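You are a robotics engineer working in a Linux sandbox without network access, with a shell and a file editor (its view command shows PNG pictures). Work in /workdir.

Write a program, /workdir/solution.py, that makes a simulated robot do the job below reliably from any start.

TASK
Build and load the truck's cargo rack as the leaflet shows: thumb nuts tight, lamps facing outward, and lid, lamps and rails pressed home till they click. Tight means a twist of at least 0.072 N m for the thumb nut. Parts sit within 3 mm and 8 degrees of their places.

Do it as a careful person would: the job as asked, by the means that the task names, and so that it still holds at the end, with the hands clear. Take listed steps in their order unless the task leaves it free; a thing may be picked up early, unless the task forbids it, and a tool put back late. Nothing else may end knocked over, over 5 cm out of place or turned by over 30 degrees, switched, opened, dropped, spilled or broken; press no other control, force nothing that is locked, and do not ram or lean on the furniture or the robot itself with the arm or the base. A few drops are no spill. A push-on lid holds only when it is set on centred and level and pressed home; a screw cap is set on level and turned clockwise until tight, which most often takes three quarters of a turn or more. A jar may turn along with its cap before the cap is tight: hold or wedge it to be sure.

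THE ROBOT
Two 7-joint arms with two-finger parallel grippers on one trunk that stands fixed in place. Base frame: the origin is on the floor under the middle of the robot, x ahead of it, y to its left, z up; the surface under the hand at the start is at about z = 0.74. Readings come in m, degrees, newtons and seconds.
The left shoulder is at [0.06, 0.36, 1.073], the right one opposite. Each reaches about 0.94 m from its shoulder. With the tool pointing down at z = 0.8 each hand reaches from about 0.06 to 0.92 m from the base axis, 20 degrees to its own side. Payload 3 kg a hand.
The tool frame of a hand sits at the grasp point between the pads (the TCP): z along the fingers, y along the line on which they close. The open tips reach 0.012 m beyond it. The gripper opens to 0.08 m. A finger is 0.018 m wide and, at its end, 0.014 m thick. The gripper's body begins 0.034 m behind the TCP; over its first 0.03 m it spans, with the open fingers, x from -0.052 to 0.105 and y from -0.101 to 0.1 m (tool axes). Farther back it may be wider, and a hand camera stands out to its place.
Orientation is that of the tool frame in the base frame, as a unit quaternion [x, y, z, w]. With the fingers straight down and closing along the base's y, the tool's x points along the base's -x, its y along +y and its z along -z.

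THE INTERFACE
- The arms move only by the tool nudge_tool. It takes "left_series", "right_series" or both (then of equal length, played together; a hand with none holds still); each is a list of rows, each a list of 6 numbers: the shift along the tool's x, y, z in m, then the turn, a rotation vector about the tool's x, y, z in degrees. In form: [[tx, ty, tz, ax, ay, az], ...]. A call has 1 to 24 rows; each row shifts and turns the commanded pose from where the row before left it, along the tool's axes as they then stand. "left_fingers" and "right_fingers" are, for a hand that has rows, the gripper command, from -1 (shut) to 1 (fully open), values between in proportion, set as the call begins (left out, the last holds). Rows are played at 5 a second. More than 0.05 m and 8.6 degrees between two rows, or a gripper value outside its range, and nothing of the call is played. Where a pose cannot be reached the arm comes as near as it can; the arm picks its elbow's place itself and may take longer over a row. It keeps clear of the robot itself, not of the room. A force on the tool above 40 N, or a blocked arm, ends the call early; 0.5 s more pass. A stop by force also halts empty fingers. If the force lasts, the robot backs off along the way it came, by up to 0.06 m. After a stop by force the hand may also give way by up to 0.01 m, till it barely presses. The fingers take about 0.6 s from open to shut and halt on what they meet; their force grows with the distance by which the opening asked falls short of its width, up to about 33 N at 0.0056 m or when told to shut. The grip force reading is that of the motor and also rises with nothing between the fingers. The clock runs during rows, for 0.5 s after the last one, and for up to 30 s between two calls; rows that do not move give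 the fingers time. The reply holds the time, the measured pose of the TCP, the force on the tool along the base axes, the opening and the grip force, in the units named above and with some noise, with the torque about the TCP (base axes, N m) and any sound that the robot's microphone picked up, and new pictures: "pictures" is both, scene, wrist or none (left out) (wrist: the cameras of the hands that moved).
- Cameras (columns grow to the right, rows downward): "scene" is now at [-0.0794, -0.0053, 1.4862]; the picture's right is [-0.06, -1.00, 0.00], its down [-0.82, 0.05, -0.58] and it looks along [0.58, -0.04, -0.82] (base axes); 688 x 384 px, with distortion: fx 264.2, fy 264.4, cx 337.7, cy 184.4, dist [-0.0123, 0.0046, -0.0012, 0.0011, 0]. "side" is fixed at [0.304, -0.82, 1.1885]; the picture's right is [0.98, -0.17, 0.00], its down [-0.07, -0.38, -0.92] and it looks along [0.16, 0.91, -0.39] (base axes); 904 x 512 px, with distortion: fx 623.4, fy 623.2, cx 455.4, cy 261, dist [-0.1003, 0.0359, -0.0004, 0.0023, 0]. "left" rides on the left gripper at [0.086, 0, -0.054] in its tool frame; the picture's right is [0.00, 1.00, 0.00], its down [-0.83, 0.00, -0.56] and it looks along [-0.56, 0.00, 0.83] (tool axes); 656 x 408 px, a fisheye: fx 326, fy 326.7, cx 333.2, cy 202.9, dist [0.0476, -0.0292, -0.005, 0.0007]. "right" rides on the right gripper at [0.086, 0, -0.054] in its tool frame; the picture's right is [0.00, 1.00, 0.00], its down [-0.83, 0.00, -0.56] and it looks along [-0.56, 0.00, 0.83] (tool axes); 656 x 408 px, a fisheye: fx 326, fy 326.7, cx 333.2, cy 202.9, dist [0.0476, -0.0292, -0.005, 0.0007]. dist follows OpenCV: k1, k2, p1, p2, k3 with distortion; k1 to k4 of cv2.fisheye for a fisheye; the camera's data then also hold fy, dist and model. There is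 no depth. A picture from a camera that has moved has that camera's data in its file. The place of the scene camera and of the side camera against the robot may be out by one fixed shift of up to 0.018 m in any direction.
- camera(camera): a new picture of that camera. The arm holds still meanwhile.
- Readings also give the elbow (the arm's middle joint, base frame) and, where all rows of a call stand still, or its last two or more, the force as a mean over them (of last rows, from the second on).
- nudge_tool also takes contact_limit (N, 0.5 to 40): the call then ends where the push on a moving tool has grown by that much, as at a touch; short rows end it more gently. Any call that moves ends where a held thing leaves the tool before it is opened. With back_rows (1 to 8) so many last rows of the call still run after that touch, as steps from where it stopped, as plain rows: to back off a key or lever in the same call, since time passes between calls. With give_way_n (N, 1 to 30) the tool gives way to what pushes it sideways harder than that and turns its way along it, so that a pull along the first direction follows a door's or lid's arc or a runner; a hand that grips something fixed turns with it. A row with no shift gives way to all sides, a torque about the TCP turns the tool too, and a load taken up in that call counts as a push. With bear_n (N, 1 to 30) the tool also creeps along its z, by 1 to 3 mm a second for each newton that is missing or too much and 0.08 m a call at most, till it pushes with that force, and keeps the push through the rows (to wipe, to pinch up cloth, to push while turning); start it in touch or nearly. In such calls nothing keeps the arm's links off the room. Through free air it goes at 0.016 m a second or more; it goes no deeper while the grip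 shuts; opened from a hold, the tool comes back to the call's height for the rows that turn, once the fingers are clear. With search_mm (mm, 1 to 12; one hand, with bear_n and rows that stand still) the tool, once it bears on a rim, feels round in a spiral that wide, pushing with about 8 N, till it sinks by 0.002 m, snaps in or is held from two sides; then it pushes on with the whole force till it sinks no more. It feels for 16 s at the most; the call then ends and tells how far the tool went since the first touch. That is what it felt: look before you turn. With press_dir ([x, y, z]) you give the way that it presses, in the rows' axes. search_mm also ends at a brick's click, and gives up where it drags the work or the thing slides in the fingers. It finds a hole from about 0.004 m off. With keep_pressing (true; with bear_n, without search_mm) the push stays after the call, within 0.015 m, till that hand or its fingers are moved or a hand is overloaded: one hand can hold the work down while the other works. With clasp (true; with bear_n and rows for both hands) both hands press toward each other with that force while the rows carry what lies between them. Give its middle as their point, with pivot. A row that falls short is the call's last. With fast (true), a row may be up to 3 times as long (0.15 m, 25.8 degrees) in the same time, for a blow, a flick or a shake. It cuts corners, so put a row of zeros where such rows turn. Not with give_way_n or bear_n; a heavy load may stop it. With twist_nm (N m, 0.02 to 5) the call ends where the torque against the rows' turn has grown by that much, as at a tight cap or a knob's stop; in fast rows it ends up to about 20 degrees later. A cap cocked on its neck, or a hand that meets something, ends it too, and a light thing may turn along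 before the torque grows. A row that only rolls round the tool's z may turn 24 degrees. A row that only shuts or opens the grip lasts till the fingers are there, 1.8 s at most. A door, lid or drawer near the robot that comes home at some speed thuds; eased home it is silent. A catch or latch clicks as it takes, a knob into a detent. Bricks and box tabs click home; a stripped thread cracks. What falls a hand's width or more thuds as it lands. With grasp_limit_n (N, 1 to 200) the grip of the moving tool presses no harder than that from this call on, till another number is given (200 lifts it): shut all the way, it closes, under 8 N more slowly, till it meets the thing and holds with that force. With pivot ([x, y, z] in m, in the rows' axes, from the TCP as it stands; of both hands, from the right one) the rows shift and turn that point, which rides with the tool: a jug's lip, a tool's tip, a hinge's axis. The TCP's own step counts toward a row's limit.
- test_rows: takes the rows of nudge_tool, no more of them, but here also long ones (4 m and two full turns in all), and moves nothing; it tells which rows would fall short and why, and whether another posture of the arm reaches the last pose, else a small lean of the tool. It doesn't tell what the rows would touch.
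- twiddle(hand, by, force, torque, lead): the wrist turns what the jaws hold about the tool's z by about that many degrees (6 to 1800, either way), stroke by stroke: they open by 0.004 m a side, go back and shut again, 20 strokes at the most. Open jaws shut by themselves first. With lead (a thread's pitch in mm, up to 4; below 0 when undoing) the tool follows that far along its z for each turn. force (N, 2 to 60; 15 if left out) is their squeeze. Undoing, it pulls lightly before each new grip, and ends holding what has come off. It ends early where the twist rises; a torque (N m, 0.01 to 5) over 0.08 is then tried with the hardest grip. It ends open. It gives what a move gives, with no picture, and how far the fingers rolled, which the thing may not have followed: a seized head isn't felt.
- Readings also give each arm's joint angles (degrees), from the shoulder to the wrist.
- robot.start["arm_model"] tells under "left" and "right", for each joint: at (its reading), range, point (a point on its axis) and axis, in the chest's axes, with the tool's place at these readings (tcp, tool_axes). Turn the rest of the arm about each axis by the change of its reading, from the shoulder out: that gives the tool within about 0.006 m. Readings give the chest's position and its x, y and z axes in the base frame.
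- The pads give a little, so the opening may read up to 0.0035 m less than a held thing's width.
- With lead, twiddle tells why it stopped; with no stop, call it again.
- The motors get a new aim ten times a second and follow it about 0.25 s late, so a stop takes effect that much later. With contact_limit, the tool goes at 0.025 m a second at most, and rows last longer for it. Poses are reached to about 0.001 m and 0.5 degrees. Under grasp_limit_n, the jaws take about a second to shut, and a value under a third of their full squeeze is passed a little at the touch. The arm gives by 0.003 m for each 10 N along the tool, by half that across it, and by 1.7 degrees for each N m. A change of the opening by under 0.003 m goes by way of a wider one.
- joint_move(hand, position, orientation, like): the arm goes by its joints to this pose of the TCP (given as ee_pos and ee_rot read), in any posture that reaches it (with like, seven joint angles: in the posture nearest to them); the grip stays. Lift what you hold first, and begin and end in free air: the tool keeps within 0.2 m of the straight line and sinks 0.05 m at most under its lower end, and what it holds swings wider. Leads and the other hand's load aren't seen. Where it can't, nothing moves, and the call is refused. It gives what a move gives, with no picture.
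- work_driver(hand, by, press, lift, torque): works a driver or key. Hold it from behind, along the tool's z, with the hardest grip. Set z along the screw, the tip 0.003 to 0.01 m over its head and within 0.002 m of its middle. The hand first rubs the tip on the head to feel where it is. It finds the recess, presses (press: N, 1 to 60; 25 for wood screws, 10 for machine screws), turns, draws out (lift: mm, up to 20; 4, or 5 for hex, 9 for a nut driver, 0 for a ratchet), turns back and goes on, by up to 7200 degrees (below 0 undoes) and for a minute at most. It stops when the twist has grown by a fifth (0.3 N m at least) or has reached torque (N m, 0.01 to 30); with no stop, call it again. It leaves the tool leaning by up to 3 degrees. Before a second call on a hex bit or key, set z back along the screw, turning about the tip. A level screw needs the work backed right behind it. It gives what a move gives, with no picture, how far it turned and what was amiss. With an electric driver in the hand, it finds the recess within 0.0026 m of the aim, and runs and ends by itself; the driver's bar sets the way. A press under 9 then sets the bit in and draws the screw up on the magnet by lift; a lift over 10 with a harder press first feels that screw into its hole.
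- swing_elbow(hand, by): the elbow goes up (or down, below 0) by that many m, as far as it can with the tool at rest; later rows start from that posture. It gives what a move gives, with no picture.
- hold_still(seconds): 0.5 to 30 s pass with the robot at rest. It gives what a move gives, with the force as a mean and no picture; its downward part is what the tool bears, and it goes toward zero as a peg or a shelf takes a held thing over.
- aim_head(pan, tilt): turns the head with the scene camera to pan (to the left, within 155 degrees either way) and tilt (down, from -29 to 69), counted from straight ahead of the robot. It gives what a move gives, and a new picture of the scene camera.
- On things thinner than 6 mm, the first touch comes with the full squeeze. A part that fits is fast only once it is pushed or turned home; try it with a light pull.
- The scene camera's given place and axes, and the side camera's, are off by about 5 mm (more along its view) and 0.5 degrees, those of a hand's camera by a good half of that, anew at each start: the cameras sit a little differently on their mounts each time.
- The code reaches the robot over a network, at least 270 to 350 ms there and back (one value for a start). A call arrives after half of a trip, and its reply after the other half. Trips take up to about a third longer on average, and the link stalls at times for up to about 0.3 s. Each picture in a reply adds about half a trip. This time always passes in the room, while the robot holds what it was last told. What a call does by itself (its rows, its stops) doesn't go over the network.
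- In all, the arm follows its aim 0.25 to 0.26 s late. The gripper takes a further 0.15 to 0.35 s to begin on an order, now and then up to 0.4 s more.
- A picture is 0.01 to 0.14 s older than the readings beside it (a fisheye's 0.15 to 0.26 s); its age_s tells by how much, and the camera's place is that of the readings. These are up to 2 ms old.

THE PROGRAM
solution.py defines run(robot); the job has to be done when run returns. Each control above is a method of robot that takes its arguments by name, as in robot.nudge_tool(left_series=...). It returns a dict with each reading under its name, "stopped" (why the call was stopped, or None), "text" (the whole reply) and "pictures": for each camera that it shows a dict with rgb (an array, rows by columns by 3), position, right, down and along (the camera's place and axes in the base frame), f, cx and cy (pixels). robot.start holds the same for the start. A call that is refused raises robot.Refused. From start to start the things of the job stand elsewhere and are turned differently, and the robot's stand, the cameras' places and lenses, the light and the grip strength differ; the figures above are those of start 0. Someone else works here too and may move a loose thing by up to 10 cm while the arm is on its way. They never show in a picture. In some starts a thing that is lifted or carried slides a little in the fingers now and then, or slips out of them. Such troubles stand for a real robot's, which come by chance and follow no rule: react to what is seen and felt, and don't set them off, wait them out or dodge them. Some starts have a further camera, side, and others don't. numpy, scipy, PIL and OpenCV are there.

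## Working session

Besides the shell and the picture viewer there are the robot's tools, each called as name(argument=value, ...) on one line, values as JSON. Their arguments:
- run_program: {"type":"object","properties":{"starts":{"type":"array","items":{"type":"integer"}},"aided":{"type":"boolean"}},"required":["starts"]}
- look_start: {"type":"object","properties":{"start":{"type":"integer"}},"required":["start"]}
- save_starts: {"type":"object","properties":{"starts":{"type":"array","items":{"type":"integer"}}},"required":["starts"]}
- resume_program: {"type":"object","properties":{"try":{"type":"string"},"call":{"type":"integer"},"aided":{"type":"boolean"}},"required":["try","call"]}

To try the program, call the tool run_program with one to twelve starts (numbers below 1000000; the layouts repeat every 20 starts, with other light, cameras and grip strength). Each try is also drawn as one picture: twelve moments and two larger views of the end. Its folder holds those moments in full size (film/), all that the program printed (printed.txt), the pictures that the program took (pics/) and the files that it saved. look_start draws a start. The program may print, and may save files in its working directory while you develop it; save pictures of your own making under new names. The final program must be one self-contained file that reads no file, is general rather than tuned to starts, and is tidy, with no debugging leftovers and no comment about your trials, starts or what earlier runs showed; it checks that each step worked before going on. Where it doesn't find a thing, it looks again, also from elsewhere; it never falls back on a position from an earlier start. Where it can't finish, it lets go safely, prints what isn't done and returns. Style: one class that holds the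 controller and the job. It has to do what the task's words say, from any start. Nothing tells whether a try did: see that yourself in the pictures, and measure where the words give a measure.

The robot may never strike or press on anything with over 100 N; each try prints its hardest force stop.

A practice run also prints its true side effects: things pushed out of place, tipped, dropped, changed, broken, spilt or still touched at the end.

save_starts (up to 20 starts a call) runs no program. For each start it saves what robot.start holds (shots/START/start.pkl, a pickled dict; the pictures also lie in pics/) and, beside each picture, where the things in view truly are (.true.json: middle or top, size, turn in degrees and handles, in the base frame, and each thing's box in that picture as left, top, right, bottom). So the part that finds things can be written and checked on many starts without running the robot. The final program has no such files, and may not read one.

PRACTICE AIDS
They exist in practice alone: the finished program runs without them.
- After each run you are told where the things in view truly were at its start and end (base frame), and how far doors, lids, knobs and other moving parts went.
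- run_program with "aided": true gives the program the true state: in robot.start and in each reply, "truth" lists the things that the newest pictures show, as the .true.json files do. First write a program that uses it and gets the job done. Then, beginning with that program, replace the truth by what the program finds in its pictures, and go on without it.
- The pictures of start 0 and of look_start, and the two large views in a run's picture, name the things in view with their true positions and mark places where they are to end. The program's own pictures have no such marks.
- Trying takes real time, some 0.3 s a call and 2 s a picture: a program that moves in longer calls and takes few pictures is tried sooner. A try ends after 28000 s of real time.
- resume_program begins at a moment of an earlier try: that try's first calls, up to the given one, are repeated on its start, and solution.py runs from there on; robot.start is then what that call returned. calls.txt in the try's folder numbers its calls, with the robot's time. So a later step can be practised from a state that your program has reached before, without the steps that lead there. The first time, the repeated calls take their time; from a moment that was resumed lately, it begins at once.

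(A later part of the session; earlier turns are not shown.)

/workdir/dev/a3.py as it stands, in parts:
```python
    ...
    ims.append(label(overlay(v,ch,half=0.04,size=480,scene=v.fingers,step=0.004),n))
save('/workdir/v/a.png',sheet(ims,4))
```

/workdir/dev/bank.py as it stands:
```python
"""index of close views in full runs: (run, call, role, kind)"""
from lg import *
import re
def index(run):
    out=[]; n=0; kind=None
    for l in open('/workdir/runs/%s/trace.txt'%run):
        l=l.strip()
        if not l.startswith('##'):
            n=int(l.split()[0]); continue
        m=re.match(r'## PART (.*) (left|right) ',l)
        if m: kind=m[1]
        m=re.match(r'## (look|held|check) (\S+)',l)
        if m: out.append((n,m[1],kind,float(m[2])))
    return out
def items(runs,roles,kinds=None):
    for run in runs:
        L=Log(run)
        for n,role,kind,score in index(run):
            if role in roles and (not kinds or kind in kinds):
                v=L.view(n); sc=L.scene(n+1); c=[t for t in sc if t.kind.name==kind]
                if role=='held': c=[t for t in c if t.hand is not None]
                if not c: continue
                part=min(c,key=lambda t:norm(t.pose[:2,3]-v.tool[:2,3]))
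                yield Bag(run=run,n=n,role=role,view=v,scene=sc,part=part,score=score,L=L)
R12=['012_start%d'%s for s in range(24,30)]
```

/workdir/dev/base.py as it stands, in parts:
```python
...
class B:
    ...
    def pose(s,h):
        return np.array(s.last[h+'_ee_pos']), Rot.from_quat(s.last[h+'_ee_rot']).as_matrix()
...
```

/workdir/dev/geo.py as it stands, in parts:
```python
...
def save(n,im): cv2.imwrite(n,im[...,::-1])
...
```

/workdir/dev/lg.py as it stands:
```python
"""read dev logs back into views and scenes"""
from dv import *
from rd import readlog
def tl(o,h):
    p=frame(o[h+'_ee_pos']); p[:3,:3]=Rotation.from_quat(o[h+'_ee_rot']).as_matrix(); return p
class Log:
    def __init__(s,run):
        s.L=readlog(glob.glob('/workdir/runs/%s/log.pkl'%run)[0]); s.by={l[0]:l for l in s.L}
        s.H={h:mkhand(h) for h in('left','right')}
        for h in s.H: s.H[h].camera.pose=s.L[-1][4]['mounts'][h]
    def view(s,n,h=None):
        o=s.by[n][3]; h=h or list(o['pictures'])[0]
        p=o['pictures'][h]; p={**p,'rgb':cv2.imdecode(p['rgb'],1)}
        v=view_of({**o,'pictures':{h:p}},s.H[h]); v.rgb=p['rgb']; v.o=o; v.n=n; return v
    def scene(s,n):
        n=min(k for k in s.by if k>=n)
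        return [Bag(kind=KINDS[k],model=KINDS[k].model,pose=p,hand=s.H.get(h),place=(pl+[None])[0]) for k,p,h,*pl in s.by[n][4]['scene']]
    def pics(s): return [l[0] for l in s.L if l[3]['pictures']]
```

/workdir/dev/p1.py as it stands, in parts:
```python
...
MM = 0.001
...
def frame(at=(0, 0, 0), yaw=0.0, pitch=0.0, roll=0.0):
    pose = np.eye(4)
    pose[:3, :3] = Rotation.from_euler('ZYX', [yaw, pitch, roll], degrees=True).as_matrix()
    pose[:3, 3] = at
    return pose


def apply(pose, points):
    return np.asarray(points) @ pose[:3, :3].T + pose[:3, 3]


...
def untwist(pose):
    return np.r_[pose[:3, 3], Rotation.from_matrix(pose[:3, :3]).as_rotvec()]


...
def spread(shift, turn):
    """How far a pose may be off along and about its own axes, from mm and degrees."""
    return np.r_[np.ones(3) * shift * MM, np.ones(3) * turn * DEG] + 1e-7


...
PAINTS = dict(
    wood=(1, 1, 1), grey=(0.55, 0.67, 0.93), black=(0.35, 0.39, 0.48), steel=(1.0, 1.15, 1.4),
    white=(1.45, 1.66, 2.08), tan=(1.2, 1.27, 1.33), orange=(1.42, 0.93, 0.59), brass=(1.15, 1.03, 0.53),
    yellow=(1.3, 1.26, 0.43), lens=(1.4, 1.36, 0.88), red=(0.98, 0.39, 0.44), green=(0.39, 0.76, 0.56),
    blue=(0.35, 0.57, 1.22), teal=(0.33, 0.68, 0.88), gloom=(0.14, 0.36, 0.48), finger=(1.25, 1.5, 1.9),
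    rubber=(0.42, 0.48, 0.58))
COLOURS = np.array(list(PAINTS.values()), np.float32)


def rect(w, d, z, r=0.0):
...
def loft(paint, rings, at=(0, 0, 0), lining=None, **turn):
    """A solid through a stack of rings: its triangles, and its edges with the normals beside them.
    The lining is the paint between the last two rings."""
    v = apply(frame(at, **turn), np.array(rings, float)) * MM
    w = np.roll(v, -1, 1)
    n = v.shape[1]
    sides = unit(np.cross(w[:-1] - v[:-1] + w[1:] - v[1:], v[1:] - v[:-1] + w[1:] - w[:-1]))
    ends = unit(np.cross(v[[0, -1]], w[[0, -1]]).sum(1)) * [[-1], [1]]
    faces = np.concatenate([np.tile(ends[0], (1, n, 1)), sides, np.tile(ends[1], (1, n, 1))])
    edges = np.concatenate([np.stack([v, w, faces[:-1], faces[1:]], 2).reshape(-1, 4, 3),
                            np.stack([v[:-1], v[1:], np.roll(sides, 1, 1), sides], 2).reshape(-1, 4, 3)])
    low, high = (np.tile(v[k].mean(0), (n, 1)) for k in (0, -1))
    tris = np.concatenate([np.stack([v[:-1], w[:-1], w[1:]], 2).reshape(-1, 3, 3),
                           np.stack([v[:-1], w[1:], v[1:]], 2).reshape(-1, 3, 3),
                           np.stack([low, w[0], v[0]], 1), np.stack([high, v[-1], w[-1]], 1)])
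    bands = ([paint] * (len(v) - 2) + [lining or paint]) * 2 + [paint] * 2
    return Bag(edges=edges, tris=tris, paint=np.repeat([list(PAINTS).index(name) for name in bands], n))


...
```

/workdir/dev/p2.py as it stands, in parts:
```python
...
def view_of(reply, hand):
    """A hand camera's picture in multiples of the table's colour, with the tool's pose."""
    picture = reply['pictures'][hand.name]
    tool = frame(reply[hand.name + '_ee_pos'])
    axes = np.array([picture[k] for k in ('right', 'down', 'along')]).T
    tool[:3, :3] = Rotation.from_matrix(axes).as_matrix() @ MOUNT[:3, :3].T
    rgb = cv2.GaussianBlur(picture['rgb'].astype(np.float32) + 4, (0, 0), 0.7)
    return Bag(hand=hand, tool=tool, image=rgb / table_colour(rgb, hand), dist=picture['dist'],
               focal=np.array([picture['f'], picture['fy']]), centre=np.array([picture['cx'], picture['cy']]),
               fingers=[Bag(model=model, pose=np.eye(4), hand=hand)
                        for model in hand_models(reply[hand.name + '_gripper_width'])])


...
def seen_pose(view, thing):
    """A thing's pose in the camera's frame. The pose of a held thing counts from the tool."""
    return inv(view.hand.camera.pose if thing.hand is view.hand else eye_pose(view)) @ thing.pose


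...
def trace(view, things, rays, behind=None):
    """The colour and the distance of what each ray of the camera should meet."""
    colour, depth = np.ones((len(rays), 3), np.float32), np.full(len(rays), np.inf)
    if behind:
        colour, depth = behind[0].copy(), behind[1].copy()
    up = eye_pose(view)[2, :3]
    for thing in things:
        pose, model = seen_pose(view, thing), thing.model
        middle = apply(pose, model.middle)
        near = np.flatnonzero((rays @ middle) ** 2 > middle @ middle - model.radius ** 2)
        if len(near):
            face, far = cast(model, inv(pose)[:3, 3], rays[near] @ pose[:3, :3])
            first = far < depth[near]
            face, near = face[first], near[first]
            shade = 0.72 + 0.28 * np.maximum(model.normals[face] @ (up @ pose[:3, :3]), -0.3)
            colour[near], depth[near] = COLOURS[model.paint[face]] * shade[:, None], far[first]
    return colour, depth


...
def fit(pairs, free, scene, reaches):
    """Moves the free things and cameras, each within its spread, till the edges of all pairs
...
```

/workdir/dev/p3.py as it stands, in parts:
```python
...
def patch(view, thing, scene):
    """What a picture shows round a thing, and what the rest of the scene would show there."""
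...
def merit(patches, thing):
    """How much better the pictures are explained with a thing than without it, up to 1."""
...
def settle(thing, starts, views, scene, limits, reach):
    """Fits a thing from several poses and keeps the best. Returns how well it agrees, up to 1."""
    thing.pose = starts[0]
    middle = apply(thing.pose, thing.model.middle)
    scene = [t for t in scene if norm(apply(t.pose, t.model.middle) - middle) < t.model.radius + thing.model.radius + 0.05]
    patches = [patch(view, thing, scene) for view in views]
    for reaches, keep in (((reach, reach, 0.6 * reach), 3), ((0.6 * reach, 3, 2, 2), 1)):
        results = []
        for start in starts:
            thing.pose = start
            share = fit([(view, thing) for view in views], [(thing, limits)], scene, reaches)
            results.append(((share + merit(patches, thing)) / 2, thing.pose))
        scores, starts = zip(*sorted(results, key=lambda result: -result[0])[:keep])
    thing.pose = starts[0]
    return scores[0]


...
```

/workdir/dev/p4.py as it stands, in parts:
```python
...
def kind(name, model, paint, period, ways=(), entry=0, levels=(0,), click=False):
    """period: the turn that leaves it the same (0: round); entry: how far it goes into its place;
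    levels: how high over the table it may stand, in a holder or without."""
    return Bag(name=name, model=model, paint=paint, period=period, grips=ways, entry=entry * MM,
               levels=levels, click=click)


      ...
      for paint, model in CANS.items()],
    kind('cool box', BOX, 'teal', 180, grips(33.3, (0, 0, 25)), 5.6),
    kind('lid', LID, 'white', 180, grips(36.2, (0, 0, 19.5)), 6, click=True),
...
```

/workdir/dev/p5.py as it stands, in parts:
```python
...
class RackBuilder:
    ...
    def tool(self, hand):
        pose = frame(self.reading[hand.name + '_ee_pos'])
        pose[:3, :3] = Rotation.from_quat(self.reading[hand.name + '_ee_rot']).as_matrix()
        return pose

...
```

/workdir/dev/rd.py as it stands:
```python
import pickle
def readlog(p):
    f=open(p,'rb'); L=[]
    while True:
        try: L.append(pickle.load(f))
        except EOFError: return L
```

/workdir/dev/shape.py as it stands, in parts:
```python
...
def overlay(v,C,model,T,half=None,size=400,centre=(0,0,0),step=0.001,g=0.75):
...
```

```bash
cd /workdir/dev; mkdir -p old/r12; cp p?.py old/r12/; python3 - <<'E'
import re
s=open('p2.py').read()
s=s.replace("""            shade = 0.72 + 0.28 * np.maximum(model.normals[face] @ (up @ pose[:3, :3]), -0.3)
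""","""            shade = 0.72 + 0.28 * np.maximum(model.normals[face] @ (up @ pose[:3, :3]), -0.3)
            if thing.kind and (thing.hand or thing.place is not None):
                shade *= view.shadow
""")
s=s.replace("""               fingers=[Bag(model=model, pose=np.eye(4), hand=hand)
""","""               shadow=1 - 0.45 * np.exp(-((tool[2, 3] - 0.78) / 0.13) ** 2),
               fingers=[Bag(kind=None, model=model, pose=np.eye(4), hand=hand)
""")
open('p2.py','w').write(s)
s=open('p1.py').read()
s=s.replace("bands = ([paint] * (len(v) - 2) + [lining or paint]) * 2 + [paint] * 2","bands = ([paint] * (len(v) - 2) + [lining or paint]) * 2 + [paint, lining or paint]")
s=s.replace("teal=(0.33, 0.68, 0.88), gloom=(0.14, 0.36, 0.48)","teal=(0.3, 0.72, 0.9), gloom=(0.13, 0.42, 0.56)")
s=s.replace("orange=(1.42, 0.93, 0.59)","orange=(1.45, 0.92, 0.52)").replace("brass=(1.15, 1.03, 0.53)","brass=(0.97, 0.85, 0.4)").replace("yellow=(1.3, 1.26, 0.43)","yellow=(1.15, 1.1, 0.35)")
s=s.replace("red=(0.98, 0.39, 0.44)","red=(1.0, 0.36, 0.41)")
open('p1.py','w').write(s)
s=open('lg.py').read()
s=s.replace("place=(pl+[None])[0]) for","place=np.eye(4) if k=='deck' else (pl+[None])[0]) for")
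open('lg.py','w').write(s)
E
cat > t3.py <<'E'
from bank import *
from collections import defaultdict
D=defaultdict(list); ims=[]
for it in items(R12,('look','held','check')):
    v,t=it.view,it.part; b=t.pose
    if it.role!='held':
        d=it.scene[0]; D['deck',it.role].append((fit([(v,d)],[(d,spread((0.5,0.5,0),(0,0,0.3)))],it.scene,(3,2,2)),0))
    sh=fit([(v,t)],[(t,spread((0.5,0.5,0.5),(0.3,0.3,1)))],it.scene,(3,2,2)); m=merit([patch(v,t,it.scene)],t)
    D[t.kind.name.split()[-1],it.role].append((sh,m))
    if t.kind.name=='cool box' and it.role!='check' and len(ims)<8:
        ims.append(overlay(v,[t],half=0.04,size=360,scene=v.fingers,step=0.0015))
for key in sorted({k for k,_ in D}):
    print('%-14s'%key,*['%s %s min%s'%(r,np.median(D[key,r],0),np.min(D[key,r],0)) if D[key,r] else '' for r in ('look','held','check')])
save('/workdir/v/a.png',np.vstack([np.hstack(ims[0:8:2]),np.hstack(ims[1:8:2])]))
E
python3 t3.py
```

```text
bottle         look [0.57 0.54] min[0.38 0.51] held [0.53 0.43] min[0.31 0.43] check [0.63 0.42] min[0.56 0.38]
box            look [0.5  0.47] min[0.45 0.4 ] held [0.26 0.34] min[0.18 0.24] check [0.53 0.35] min[0.52 0.24]
can            look [0.67 0.61] min[0.58 0.55] held [0.43 0.4 ] min[0.3  0.21] check [0.47 0.49] min[0.38 0.31]
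chest          look [0.73 0.47] min[ 0.68 -0.17] held [0.7 0.3] min[0.58 0.28] check [0.77 0.55] min[0.74 0.49]
deck           look [0.5 0. ] min[0. 0.]  check [0.61 0.  ] min[0.47 0.  ]
extinguisher   look [0.64 0.38] min[0.57 0.35] held [0.59 0.3 ] min[0.58 0.28] check [0.59 0.4 ] min[0.56 0.37]
ladder         look [0.85 0.72] min[0.77 0.63] held [0.76 0.39] min[0.67 0.14] check [0.88 0.36] min[ 0.  -0.1]
lamp           look [0.72 0.45] min[ 0.63 -0.03] held [0.72 0.23] min[ 0.64 -0.12] check [ 0.67 -0.05] min[ 0.57 -0.38]
lid            look [0.76 0.76] min[0.69 0.73] held [0.59 0.48] min[0.57 0.37] check [0.79 0.74] min[0.76 0.72]
nut            look [0.7  0.66] min[0.26 0.41] held [0.6  0.42] min[0.18 0.15] check [0.5  0.35] min[0.44 0.09]
rail           look [0.7  0.24] min[0.57 0.08] held [ 0.69 -0.26] min[ 0.64 -0.3 ] check [ 0.76 -0.28] min[ 0.7  -0.31]
```

```bash
cd /workdir/dev; python3 - <<'E'
s=open('p2.py').read()
s=s.replace("""                shade *= view.shadow
""","""                shade[model.paint[face] != BLACK] *= view.shadow
""")
open('p2.py','w').write(s)
s=open('p1.py').read()
s=s.replace("COLOURS = np.array(list(PAINTS.values()), np.float32)\n","COLOURS = np.array(list(PAINTS.values()), np.float32)\nBLACK = list(PAINTS).index('black')\n")
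open('p1.py','w').write(s)
E
python3 t3.py | grep -E "lamp|rail|deck|box"
```

```text
box            look [0.5  0.47] min[0.45 0.4 ] held [0.26 0.34] min[0.18 0.24] check [0.53 0.35] min[0.52 0.24]
deck           look [0.5 0. ] min[0. 0.]  check [0.61 0.  ] min[0.47 0.  ]
lamp           look [0.72 0.45] min[ 0.63 -0.03] held [0.72 0.09] min[0.62 0.02] check [0.69 0.09] min[ 0.59 -0.16]
rail           look [0.7  0.24] min[0.57 0.08] held [ 0.72 -0.1 ] min[ 0.65 -0.17] check [ 0.76 -0.16] min[ 0.7  -0.22]
```

View /workdir/v/a.png

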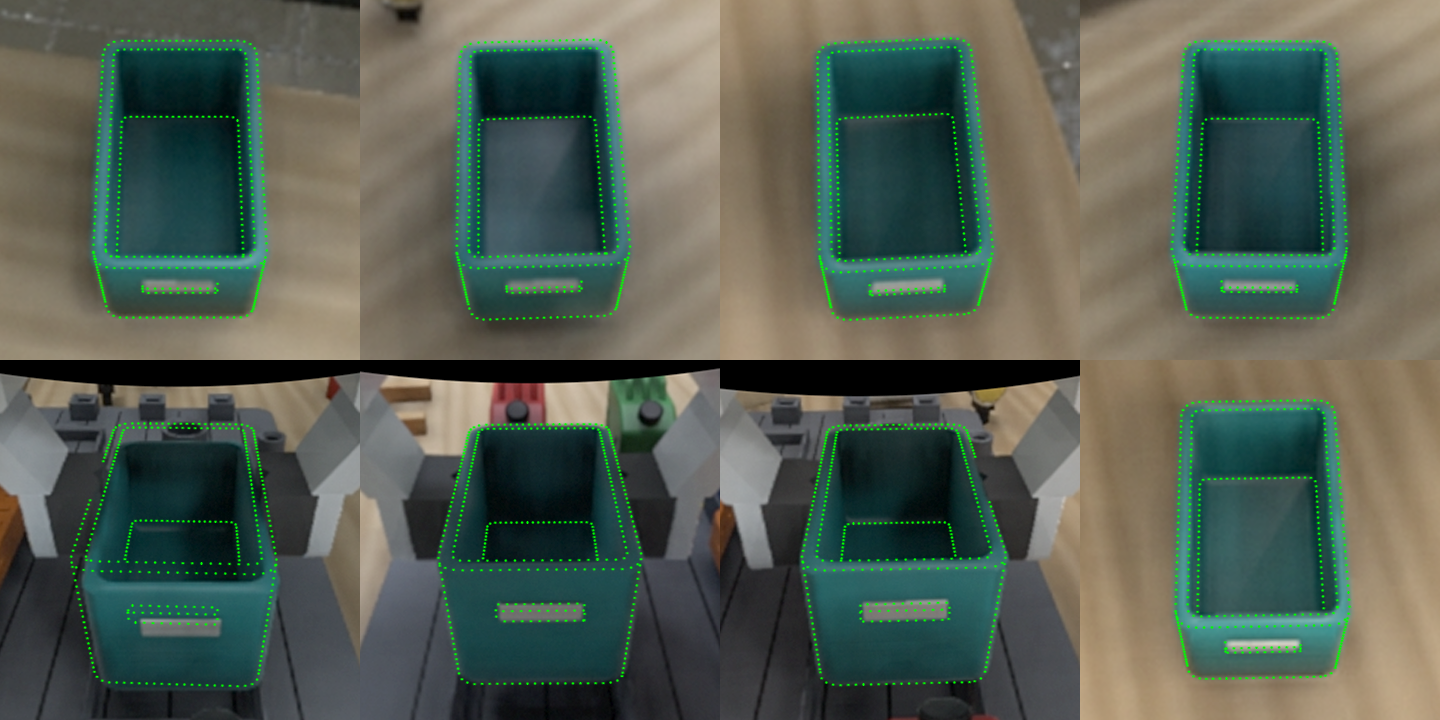

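```bash
cd /workdir/dev; sed -i "s/place=np.eye(4) if k=='deck' else (pl+\[None\])\[0\])/place=(pl+[None])[0])/" lg.py; cat > t4.py <<'E'
from bank import *
from collections import defaultdict
D=defaultdict(list); rng=np.random.default_rng(0)
def sight_held(part,view,scene):
    before=part.pose; turn=bool(part.kind.period)
    firm=settle(part,[before],[view],scene,spread((0.5,0.5,0.4),(0.4,0.4,0.6*turn)),4); pose=part.pose
    down=-view.tool[2,:3]
    starts=[frame(down*z*MM)@before for z in (2,4,6,8,10)]
    slid=settle(part,starts,[view],scene,spread((0.6,0.6,2),(1,1,1*turn)),5)
    return firm,pose,slid,part.pose
for it in items(R12,('held',)):
    v,t=it.view,it.part; b=it.L.scene(it.n)[[x is t for x in it.scene].index(True)].pose; ref=t.pose
    def d(p): return np.r_[apply(p,t.model.middle)-apply(b,t.model.middle),untwist(p@inv(b))[3:]]/spread(1,1)
    t.pose=b; f,p,s,q=sight_held(t,v,it.scene)
    t.pose=frame((0,0,-4.5*MM))@b; f2,p2,s2,q2=sight_held(t,v,it.scene)
    D[t.kind.name.split()[-1]].append(np.r_[f,s-f,s2-f2,d(p),d(q),d(q2)])
    if s-f>0.03 or s2-f2<0.08 or norm(d(q2)[:3])>1.8: print(it.run,it.n,t.kind.name,'%.2f %.2f'%(f,s),d(q),'| %.2f %.2f'%(f2,s2),d(q2))
for k,r in D.items():
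    r=np.array(r); m=np.median(r,0); print('%-13s'%k,m[:3],'firm',m[[3,5,7]],'slid',m[[9,11,13]],'shifted',m[[15,17,19]])
E
python3 t4.py
```

```text
012_start24 12 sand ladder 0.43 0.37 [ 0.4  -0.06  1.04  0.18 -1.9  -0.33] | 0.37 0.40 [ 0.83  0.41 -1.49 -2.08  0.69  0.13]
012_start24 21 sand ladder 0.23 0.24 [ 1.46  0.28 -1.85  0.22  1.8  -0.36] | 0.21 0.24 [ 1.12  0.28 -1.49  0.12  0.97 -0.35]
012_start24 150 red can 0.38 0.37 [-0.38 -0.07  6.16  0.18 -3.21  0.57] | 0.36 0.39 [-0.02 -0.09 -1.44 -0.02 -1.52  0.91]
012_start24 159 cool box 0.20 0.29 [-1.17  0.04  5.4  -0.63 -1.23 -0.22] | 0.21 0.29 [-1.23 -0.12  4.95 -0.24 -1.98  0.28]
012_start24 191 tool chest 0.18 0.19 [ 3.46 -0.15 -1.22  0.64 -1.06  0.29] | 0.09 0.20 [ 3.32 -0.14 -1.17  0.55 -0.99  0.29]
012_start24 200 extinguisher 0.42 0.44 [-2.21 -0.05  1.47  0.48  2.18  0.04] | 0.17 0.43 [-1.64 -0.03  0.99  0.47  1.44  0.06]
012_start24 219 lamp 0.51 0.54 [ 0.22 -0.47 -0.44  0.08 -2.88 -0.27] | 0.27 0.54 [ 0.28 -0.47 -0.49  0.11 -3.13 -0.27]
012_start24 258 rail 0.42 0.46 [-0.19  0.03 -5.59 -0.12 -1.29  0.12] | 0.46 0.46 [ 0.1  -0.1  -5.24  0.34 -0.77  0.12]
012_start24 269 rail 0.45 0.52 [ 0.97  0.07 -5.88 -0.55 -0.6   0.06] | 0.49 0.51 [ 0.93  0.08 -5.89 -0.57 -0.55  0.06]
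012_start25 12 sand ladder 0.42 0.42 [-0.09 -0.01  0.26 -0.06 -0.31 -0.17] | 0.37 0.42 [-0.07 -0.01  0.24 -0.07 -0.29 -0.16]
012_start25 21 sand ladder 0.28 0.28 [ 0.31 -0.09 -0.36  0.93 -0.39  0.29] | 0.26 0.28 [ 0.33 -0.11 -0.37  0.87 -0.35  0.28]
012_start25 123 blue can 0.20 0.19 [ 1.15  0.09 -0.56 -0.68 -1.14 -0.27] | 0.15 0.19 [-0.27  0.06 -0.06 -0.47  0.42 -0.38]
012_start25 133 green can 0.41 0.35 [ 0.08  0.03  1.71 -0.11  0.75  0.04] | 0.28 0.43 [ 2.7   0.39 -1.81 -1.75  1.68 -0.1 ]
012_start25 187 tool chest 0.15 0.17 [ 2.17  0.03 -0.4   0.35  1.22 -0.73] | 0.06 0.16 [ 3.5   0.01 -0.41  0.39  1.16 -0.7 ]
012_start25 256 rail 0.38 0.40 [ 2.1   0.13 -3.75 -0.8   0.05  0.1 ] | 0.39 0.39 [-0.1  -0.13 -3.68  0.07  0.21  0.09]
012_start25 265 rail 0.47 0.49 [ 0.08 -0.16 -3.74  0.23  1.05 -0.02] | 0.48 0.49 [-0.14 -0.14 -3.71  0.19  1.04 -0.02]
012_start26 21 sand ladder 0.37 0.37 [-0.86  0.    3.08 -1.17 -0.41  0.01] | 0.23 0.38 [-0.87  0.    3.09 -1.17 -0.43  0.01]
012_start26 267 rail 0.39 0.43 [ 1.14 -0.12 -3.97  1.07  1.03  0.04] | 0.43 0.43 [ 1.07 -0.13 -3.97  1.12  0.98  0.03]
012_start26 277 rail 0.50 0.53 [-0.64  0.02 -3.88  0.36  1.74  0.16] | 0.53 0.53 [-0.5  -0.1  -4.12  0.82  1.43  0.12]
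012_start28 12 sand ladder 0.46 0.39 [ 0.16 -0.03  1.01  0.58 -2.25  0.23] | 0.46 0.46 [-1.12 -0.05  0.4   0.54 -0.43  0.19]
012_start28 22 sand ladder 0.47 0.41 [ 1.95  0.17 -0.33  0.35 -0.92  0.22] | 0.46 0.47 [ 0.15  0.03 -0.52 -0.75 -0.05  0.11]
012_start29 94 thumb nut 0.16 0.18 [ 1.22  0.16  3.58 -1.83  0.66 -0.  ] | 0.13 0.18 [ 0.96  0.2   4.33 -1.05 -2.38  0.01]
012_start29 203 gas bottle 0.29 0.39 [-0.21 -0.21  2.2   0.11 -2.23  0.  ] | 0.24 0.39 [-0.27 -0.21  2.22  0.12 -2.28  0.01]
012_start29 213 lamp 0.50 0.54 [-0.19 -0.53 -0.2  -0.16 -2.47  0.18] | 0.29 0.54 [-0.25 -0.53 -0.19 -0.17 -2.99  0.2 ]
012_start29 222 lamp 0.49 0.54 [ 0.05 -0.44  0.24 -0.67 -2.82 -0.49] | 0.25 0.54 [ 0.05 -0.45  0.24 -0.67 -2.88 -0.46]
012_start29 232 lamp 0.45 0.50 [-0.47  0.38 -0.16 -0.01 -3.03  0.53] | 0.41 0.51 [-0.37  0.4  -0.24 -0.03 -3.31  0.3 ]
012_start29 242 lamp 0.46 0.50 [-0.53 -0.59  0.51  0.9  -2.65 -2.07] | 0.42 0.51 [-0.47 -0.6   0.49  0.92 -2.78 -2.02]
012_start29 252 rail 0.49 0.52 [ 0.09 -0.03 -4.55 -0.15 -0.49 -0.1 ] | 0.52 0.52 [ 0.09  0.02 -4.64 -0.36 -0.59 -0.1 ]
012_start29 271 rail 0.42 0.40 [ 0.64 -0.19  0.37  0.33  1.47 -0.  ] | 0.43 0.43 [-1.18 -0.04 -1.45 -0.23 -0.64  0.  ]
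ladder        [ 0.43 -0.03  0.09] firm [-0.19  0.2  -0.16] slid [ 0.35  0.31 -0.57] shifted [-0.22  0.17 -0.16]
nut           [ 0.36 -0.02  0.22] firm [-0.36 -0.19  0.11] slid [ 0.16  0.59 -0.74] shifted [-0.28 -0.23  0.51]
can           [ 0.35 -0.04  0.09] firm [-0.08 -0.61 -0.26] slid [ 0.13  1.95 -1.05] shifted [ 0.09 -0.89 -0.7 ]
box           [ 0.29 -0.01  0.1 ] firm [-0.62  0.46 -0.43] slid [ 0.46  0.31 -0.77] shifted [-0.95  0.66 -0.88]
lid           [0.38 0.   0.15] firm [ 0.7  -0.53 -0.38] slid [ 1.38 -0.44 -0.83] shifted [ 0.82 -0.62 -0.3 ]
chest         [0.2  0.01 0.14] firm [ 0.42 -0.59 -0.68] slid [ 1.43 -0.59 -0.63] shifted [ 1.89 -0.53 -0.69]
extinguisher  [0.37 0.01 0.23] firm [-0.46  0.24  0.16] slid [-0.71  0.54  0.56] shifted [-0.68  0.51  0.53]
bottle        [0.37 0.   0.14] firm [-0.31 -0.   -0.21] slid [-0.49 -0.02 -0.26] shifted [-0.54  0.01 -0.3 ]
lamp          [0.46 0.01 0.16] firm [-0.39  0.08 -0.39] slid [ 0.27 -0.4  -2.12] shifted [ 0.13 -0.45 -2.89]
rail          [0.43 0.03 0.  ] firm [ 0.03 -2.99  0.92] slid [ 0.36 -3.92  0.54] shifted [-0.   -4.05 -0.17]
```

```bash
cd /workdir/dev; python3 - <<'E'
s=open('p3.py').read()
old=s[s.index("    thing.pose = starts[0]\n    middle = apply(thing.pose"):s.index("    patches = [patch(")]
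s=s.replace(old,"""    thing.pose = starts[0]
    if not views:
        return 0
    middles = [apply(seen_pose(views[0], t), t.model.middle) for t in [thing, *scene]]
    scene = [t for t, middle in zip(scene, middles[1:])
             if norm(middle - middles[0]) < t.model.radius + thing.model.radius + 0.05]
""")
open('p3.py','w').write(s)
E
python3 t4.py
```

```text
012_start24 21 sand ladder 0.35 0.35 [ 0.88  0.12 -1.23  0.35  0.51 -0.06] | 0.34 0.35 [ 0.88  0.12 -1.23  0.31  0.5  -0.08]
012_start24 150 red can 0.41 0.40 [-0.34 -0.07  6.13  0.24 -3.26  0.68] | 0.38 0.42 [ 0.02 -0.09 -1.5   0.1  -1.75  0.89]
012_start24 159 cool box 0.19 0.32 [-1.36  0.08  5.6  -0.66 -1.22 -0.3 ] | 0.18 0.31 [-1.41  0.09  5.62 -0.67 -1.26 -0.3 ]
012_start24 191 tool chest 0.35 0.37 [ 4.86 -0.13 -1.9   0.58 -4.81  0.36] | 0.24 0.38 [ 4.75 -0.15 -1.89  0.68 -5.03  0.39]
012_start24 200 extinguisher 0.44 0.46 [-2.29 -0.06  1.54  0.52  2.23 -0.07] | 0.17 0.46 [-2.04 -0.05  1.34  0.54  2.04  0.19]
012_start24 219 lamp 0.52 0.56 [ 0.22 -0.47 -0.44  0.1  -2.87 -0.3 ] | 0.27 0.55 [ 0.32 -0.48 -0.51  0.13 -3.2  -0.24]
012_start24 258 rail 0.47 0.52 [-0.14  0.05 -5.45 -0.21 -1.28  0.12] | 0.51 0.51 [-0.33  0.05 -5.61 -0.24 -1.44  0.12]
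012_start24 269 rail 0.48 0.54 [ 1.13  0.04 -5.69 -0.43 -0.32  0.05] | 0.52 0.53 [ 1.24  0.02 -5.69 -0.38 -0.47  0.05]
012_start25 12 sand ladder 0.51 0.51 [-0.51 -0.02  0.61  0.05 -0.54 -0.25] | 0.47 0.51 [-0.51 -0.02  0.61  0.02 -0.54 -0.24]
012_start25 21 sand ladder 0.31 0.31 [ 0.34 -0.15 -0.37  0.99 -0.26  0.37] | 0.30 0.31 [ 0.34 -0.14 -0.37  0.98 -0.24  0.35]
012_start25 123 blue can 0.23 0.23 [ 0.57  0.08 -0.39 -0.5  -0.58 -0.31] | 0.15 0.23 [-0.26 -0.02 -0.05 -0.2   0.33 -0.38]
012_start25 133 green can 0.43 0.38 [-0.13  0.03  1.91  0.33  1.17  0.1 ] | 0.30 0.44 [ 2.48  0.3  -1.65 -1.46  1.93  0.23]
012_start25 187 tool chest 0.37 0.36 [ 1.96  0.09 -1.    0.09 -1.25 -0.78] | 0.24 0.37 [ 1.58  0.07 -0.95  0.14 -0.88 -0.73]
012_start25 256 rail 0.29 0.31 [ 2.06  0.15 -3.31 -0.82  0.21  0.09] | 0.30 0.31 [ 2.05  0.14 -3.31 -0.79  0.23  0.09]
012_start25 265 rail 0.57 0.58 [ 0.3  -0.12 -3.54  0.11  1.19 -0.02] | 0.57 0.58 [-0.05 -0.12 -3.63  0.12  1.02 -0.02]
012_start26 21 sand ladder 0.43 0.44 [-0.44  0.07  2.69 -1.12 -0.    0.33] | 0.20 0.44 [-0.46  0.07  2.7  -1.13 -0.01  0.32]
012_start26 267 rail 0.33 0.35 [ 1.15 -0.09 -3.52  0.96  1.09  0.05] | 0.36 0.36 [ 1.03 -0.14 -3.71  1.15  0.84  0.03]
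012_start26 277 rail 0.53 0.54 [-0.65  0.02 -3.92  0.35  1.73  0.16] | 0.53 0.53 [-0.53 -0.09 -4.07  0.78  1.52  0.13]
012_start28 12 sand ladder 0.56 0.47 [ 1.17 -0.06  0.3   0.55 -1.09  0.18] | 0.54 0.56 [-1.18 -0.06  0.46  0.8  -0.49  0.14]
012_start28 22 sand ladder 0.50 0.42 [ 2.19  0.11 -0.52  0.12 -0.68  0.21] | 0.47 0.50 [-0.    0.05 -0.42 -0.96 -0.16  0.2 ]
012_start29 94 thumb nut 0.15 0.16 [-0.47 -0.16  6.46 -0.29 -0.83  0.  ] | 0.12 0.17 [-0.01 -0.03 -1.19  1.6   0.56  0.01]
012_start29 203 gas bottle 0.31 0.43 [-0.49 -0.16  2.3  -0.01 -2.38  0.  ] | 0.24 0.42 [-0.52 -0.14  2.31 -0.04 -2.42  0.  ]
012_start29 213 lamp 0.52 0.57 [-0.26 -0.52 -0.21 -0.18 -2.81  0.18] | 0.33 0.56 [-0.26 -0.52 -0.23 -0.17 -3.15  0.15]
012_start29 222 lamp 0.46 0.51 [ 0.08 -0.45  0.21 -0.64 -2.96 -0.47] | 0.19 0.52 [ 0.08 -0.46  0.2  -0.6  -3.03 -0.46]
012_start29 232 lamp 0.48 0.53 [-0.52  0.4  -0.15 -0.04 -2.99  0.49] | 0.43 0.54 [-0.5   0.41 -0.16 -0.04 -3.12  0.3 ]
012_start29 242 lamp 0.46 0.51 [-0.17 -0.59  0.06  0.99 -2.32 -1.95] | 0.38 0.51 [ 0.23 -0.58 -0.28  1.05 -2.63 -1.94]
012_start29 252 rail 0.49 0.52 [ 0.13 -0.05 -4.53 -0.11 -0.37 -0.1 ] | 0.52 0.52 [ 0.11  0.02 -4.61 -0.34 -0.52 -0.1 ]
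012_start29 271 rail 0.47 0.45 [ 0.62 -0.18  0.45  0.25  1.43 -0.01] | 0.49 0.49 [-1.18 -0.04 -1.28 -0.27 -0.54  0.  ]
ladder        [ 0.51 -0.03  0.14] firm [-0.39  0.22 -0.19] slid [ 0.94  0.34 -0.61] shifted [-0.5   0.36 -0.23]
nut           [ 0.4  -0.01  0.27] firm [-0.57 -0.1   0.24] slid [-0.14 -0.25 -0.93] shifted [-0.45 -0.2   0.56]
can           [ 0.38 -0.05  0.1 ] firm [-0.07 -0.68 -0.54] slid [-0.07  2.14 -0.23] shifted [ 0.01 -0.89 -1.42]
box           [ 0.3  -0.02  0.14] firm [-0.48  0.28 -0.67] slid [ 0.39  0.02 -0.72] shifted [-1.24  0.52 -1.06]
lid           [0.49 0.   0.26] firm [ 0.29 -0.09 -0.7 ] slid [ 0.28 -0.08 -0.72] shifted [ 0.32 -0.1  -0.72]
chest         [ 0.36 -0.    0.17] firm [ 0.38 -0.69 -0.63] slid [ 3.41 -0.62 -1.  ] shifted [ 1.03 -0.8  -0.82]
extinguisher  [0.41 0.01 0.29] firm [-0.48  0.26  0.07] slid [-0.64  0.54  0.39] shifted [-0.63  0.52  0.33]
bottle        [ 0.41 -0.    0.17] firm [-0.61  0.11 -0.21] slid [-0.67  0.04 -0.47] shifted [-0.82  0.14 -0.5 ]
lamp          [0.46 0.01 0.2 ] firm [-0.53  0.12 -0.5 ] slid [ 0.25 -0.41 -2.14] shifted [ 0.1  -0.33 -2.65]
rail          [0.48 0.02 0.  ] firm [ 0.12 -3.04  0.94] slid [ 0.46 -3.73  0.65] shifted [ 0.03 -3.89 -0.12]
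```

```bash
cd /workdir; ls; ls dev; wc -l dev/p*.py
```

```text
__pycache__
dev
pics
runs
shots
solution.py
start0
v
a1.py
a2.py
a3.py
a4.py
ba.py
bank.py
base.py
cal1.pkl
cal1.py
cal2.py
cal3.py
cal4.py
calib.pkl
col.py
d1.txt
d2.txt
deckfit.pkl
det.py
det0.pkl
det1.pkl
det105.pkl
det106.pkl
det108.pkl
det112.pkl
det113.pkl
det115.pkl
det117.pkl
det119.pkl
det2.pkl
det3.pkl
dv.py
e1.py
e2.py
e3.py
e4.py
e5.py
ev.py
fdeck.py
fparts.py
geo.py
lg.py
mk.sh
old
p1.py
p2.py
p3.py
p4.py
p5.py
rd.py
shape.py
sm.py
t1.py
t2.py
t3.py
t4.py
v0.py
which.py
wrap.py
x0.py
x1.py
x2.py
x3.py
x4.py
  198 dev/p1.py
  186 dev/p2.py
  150 dev/p3.py
  126 dev/p4.py
  373 dev/p5.py
 1033 total
```

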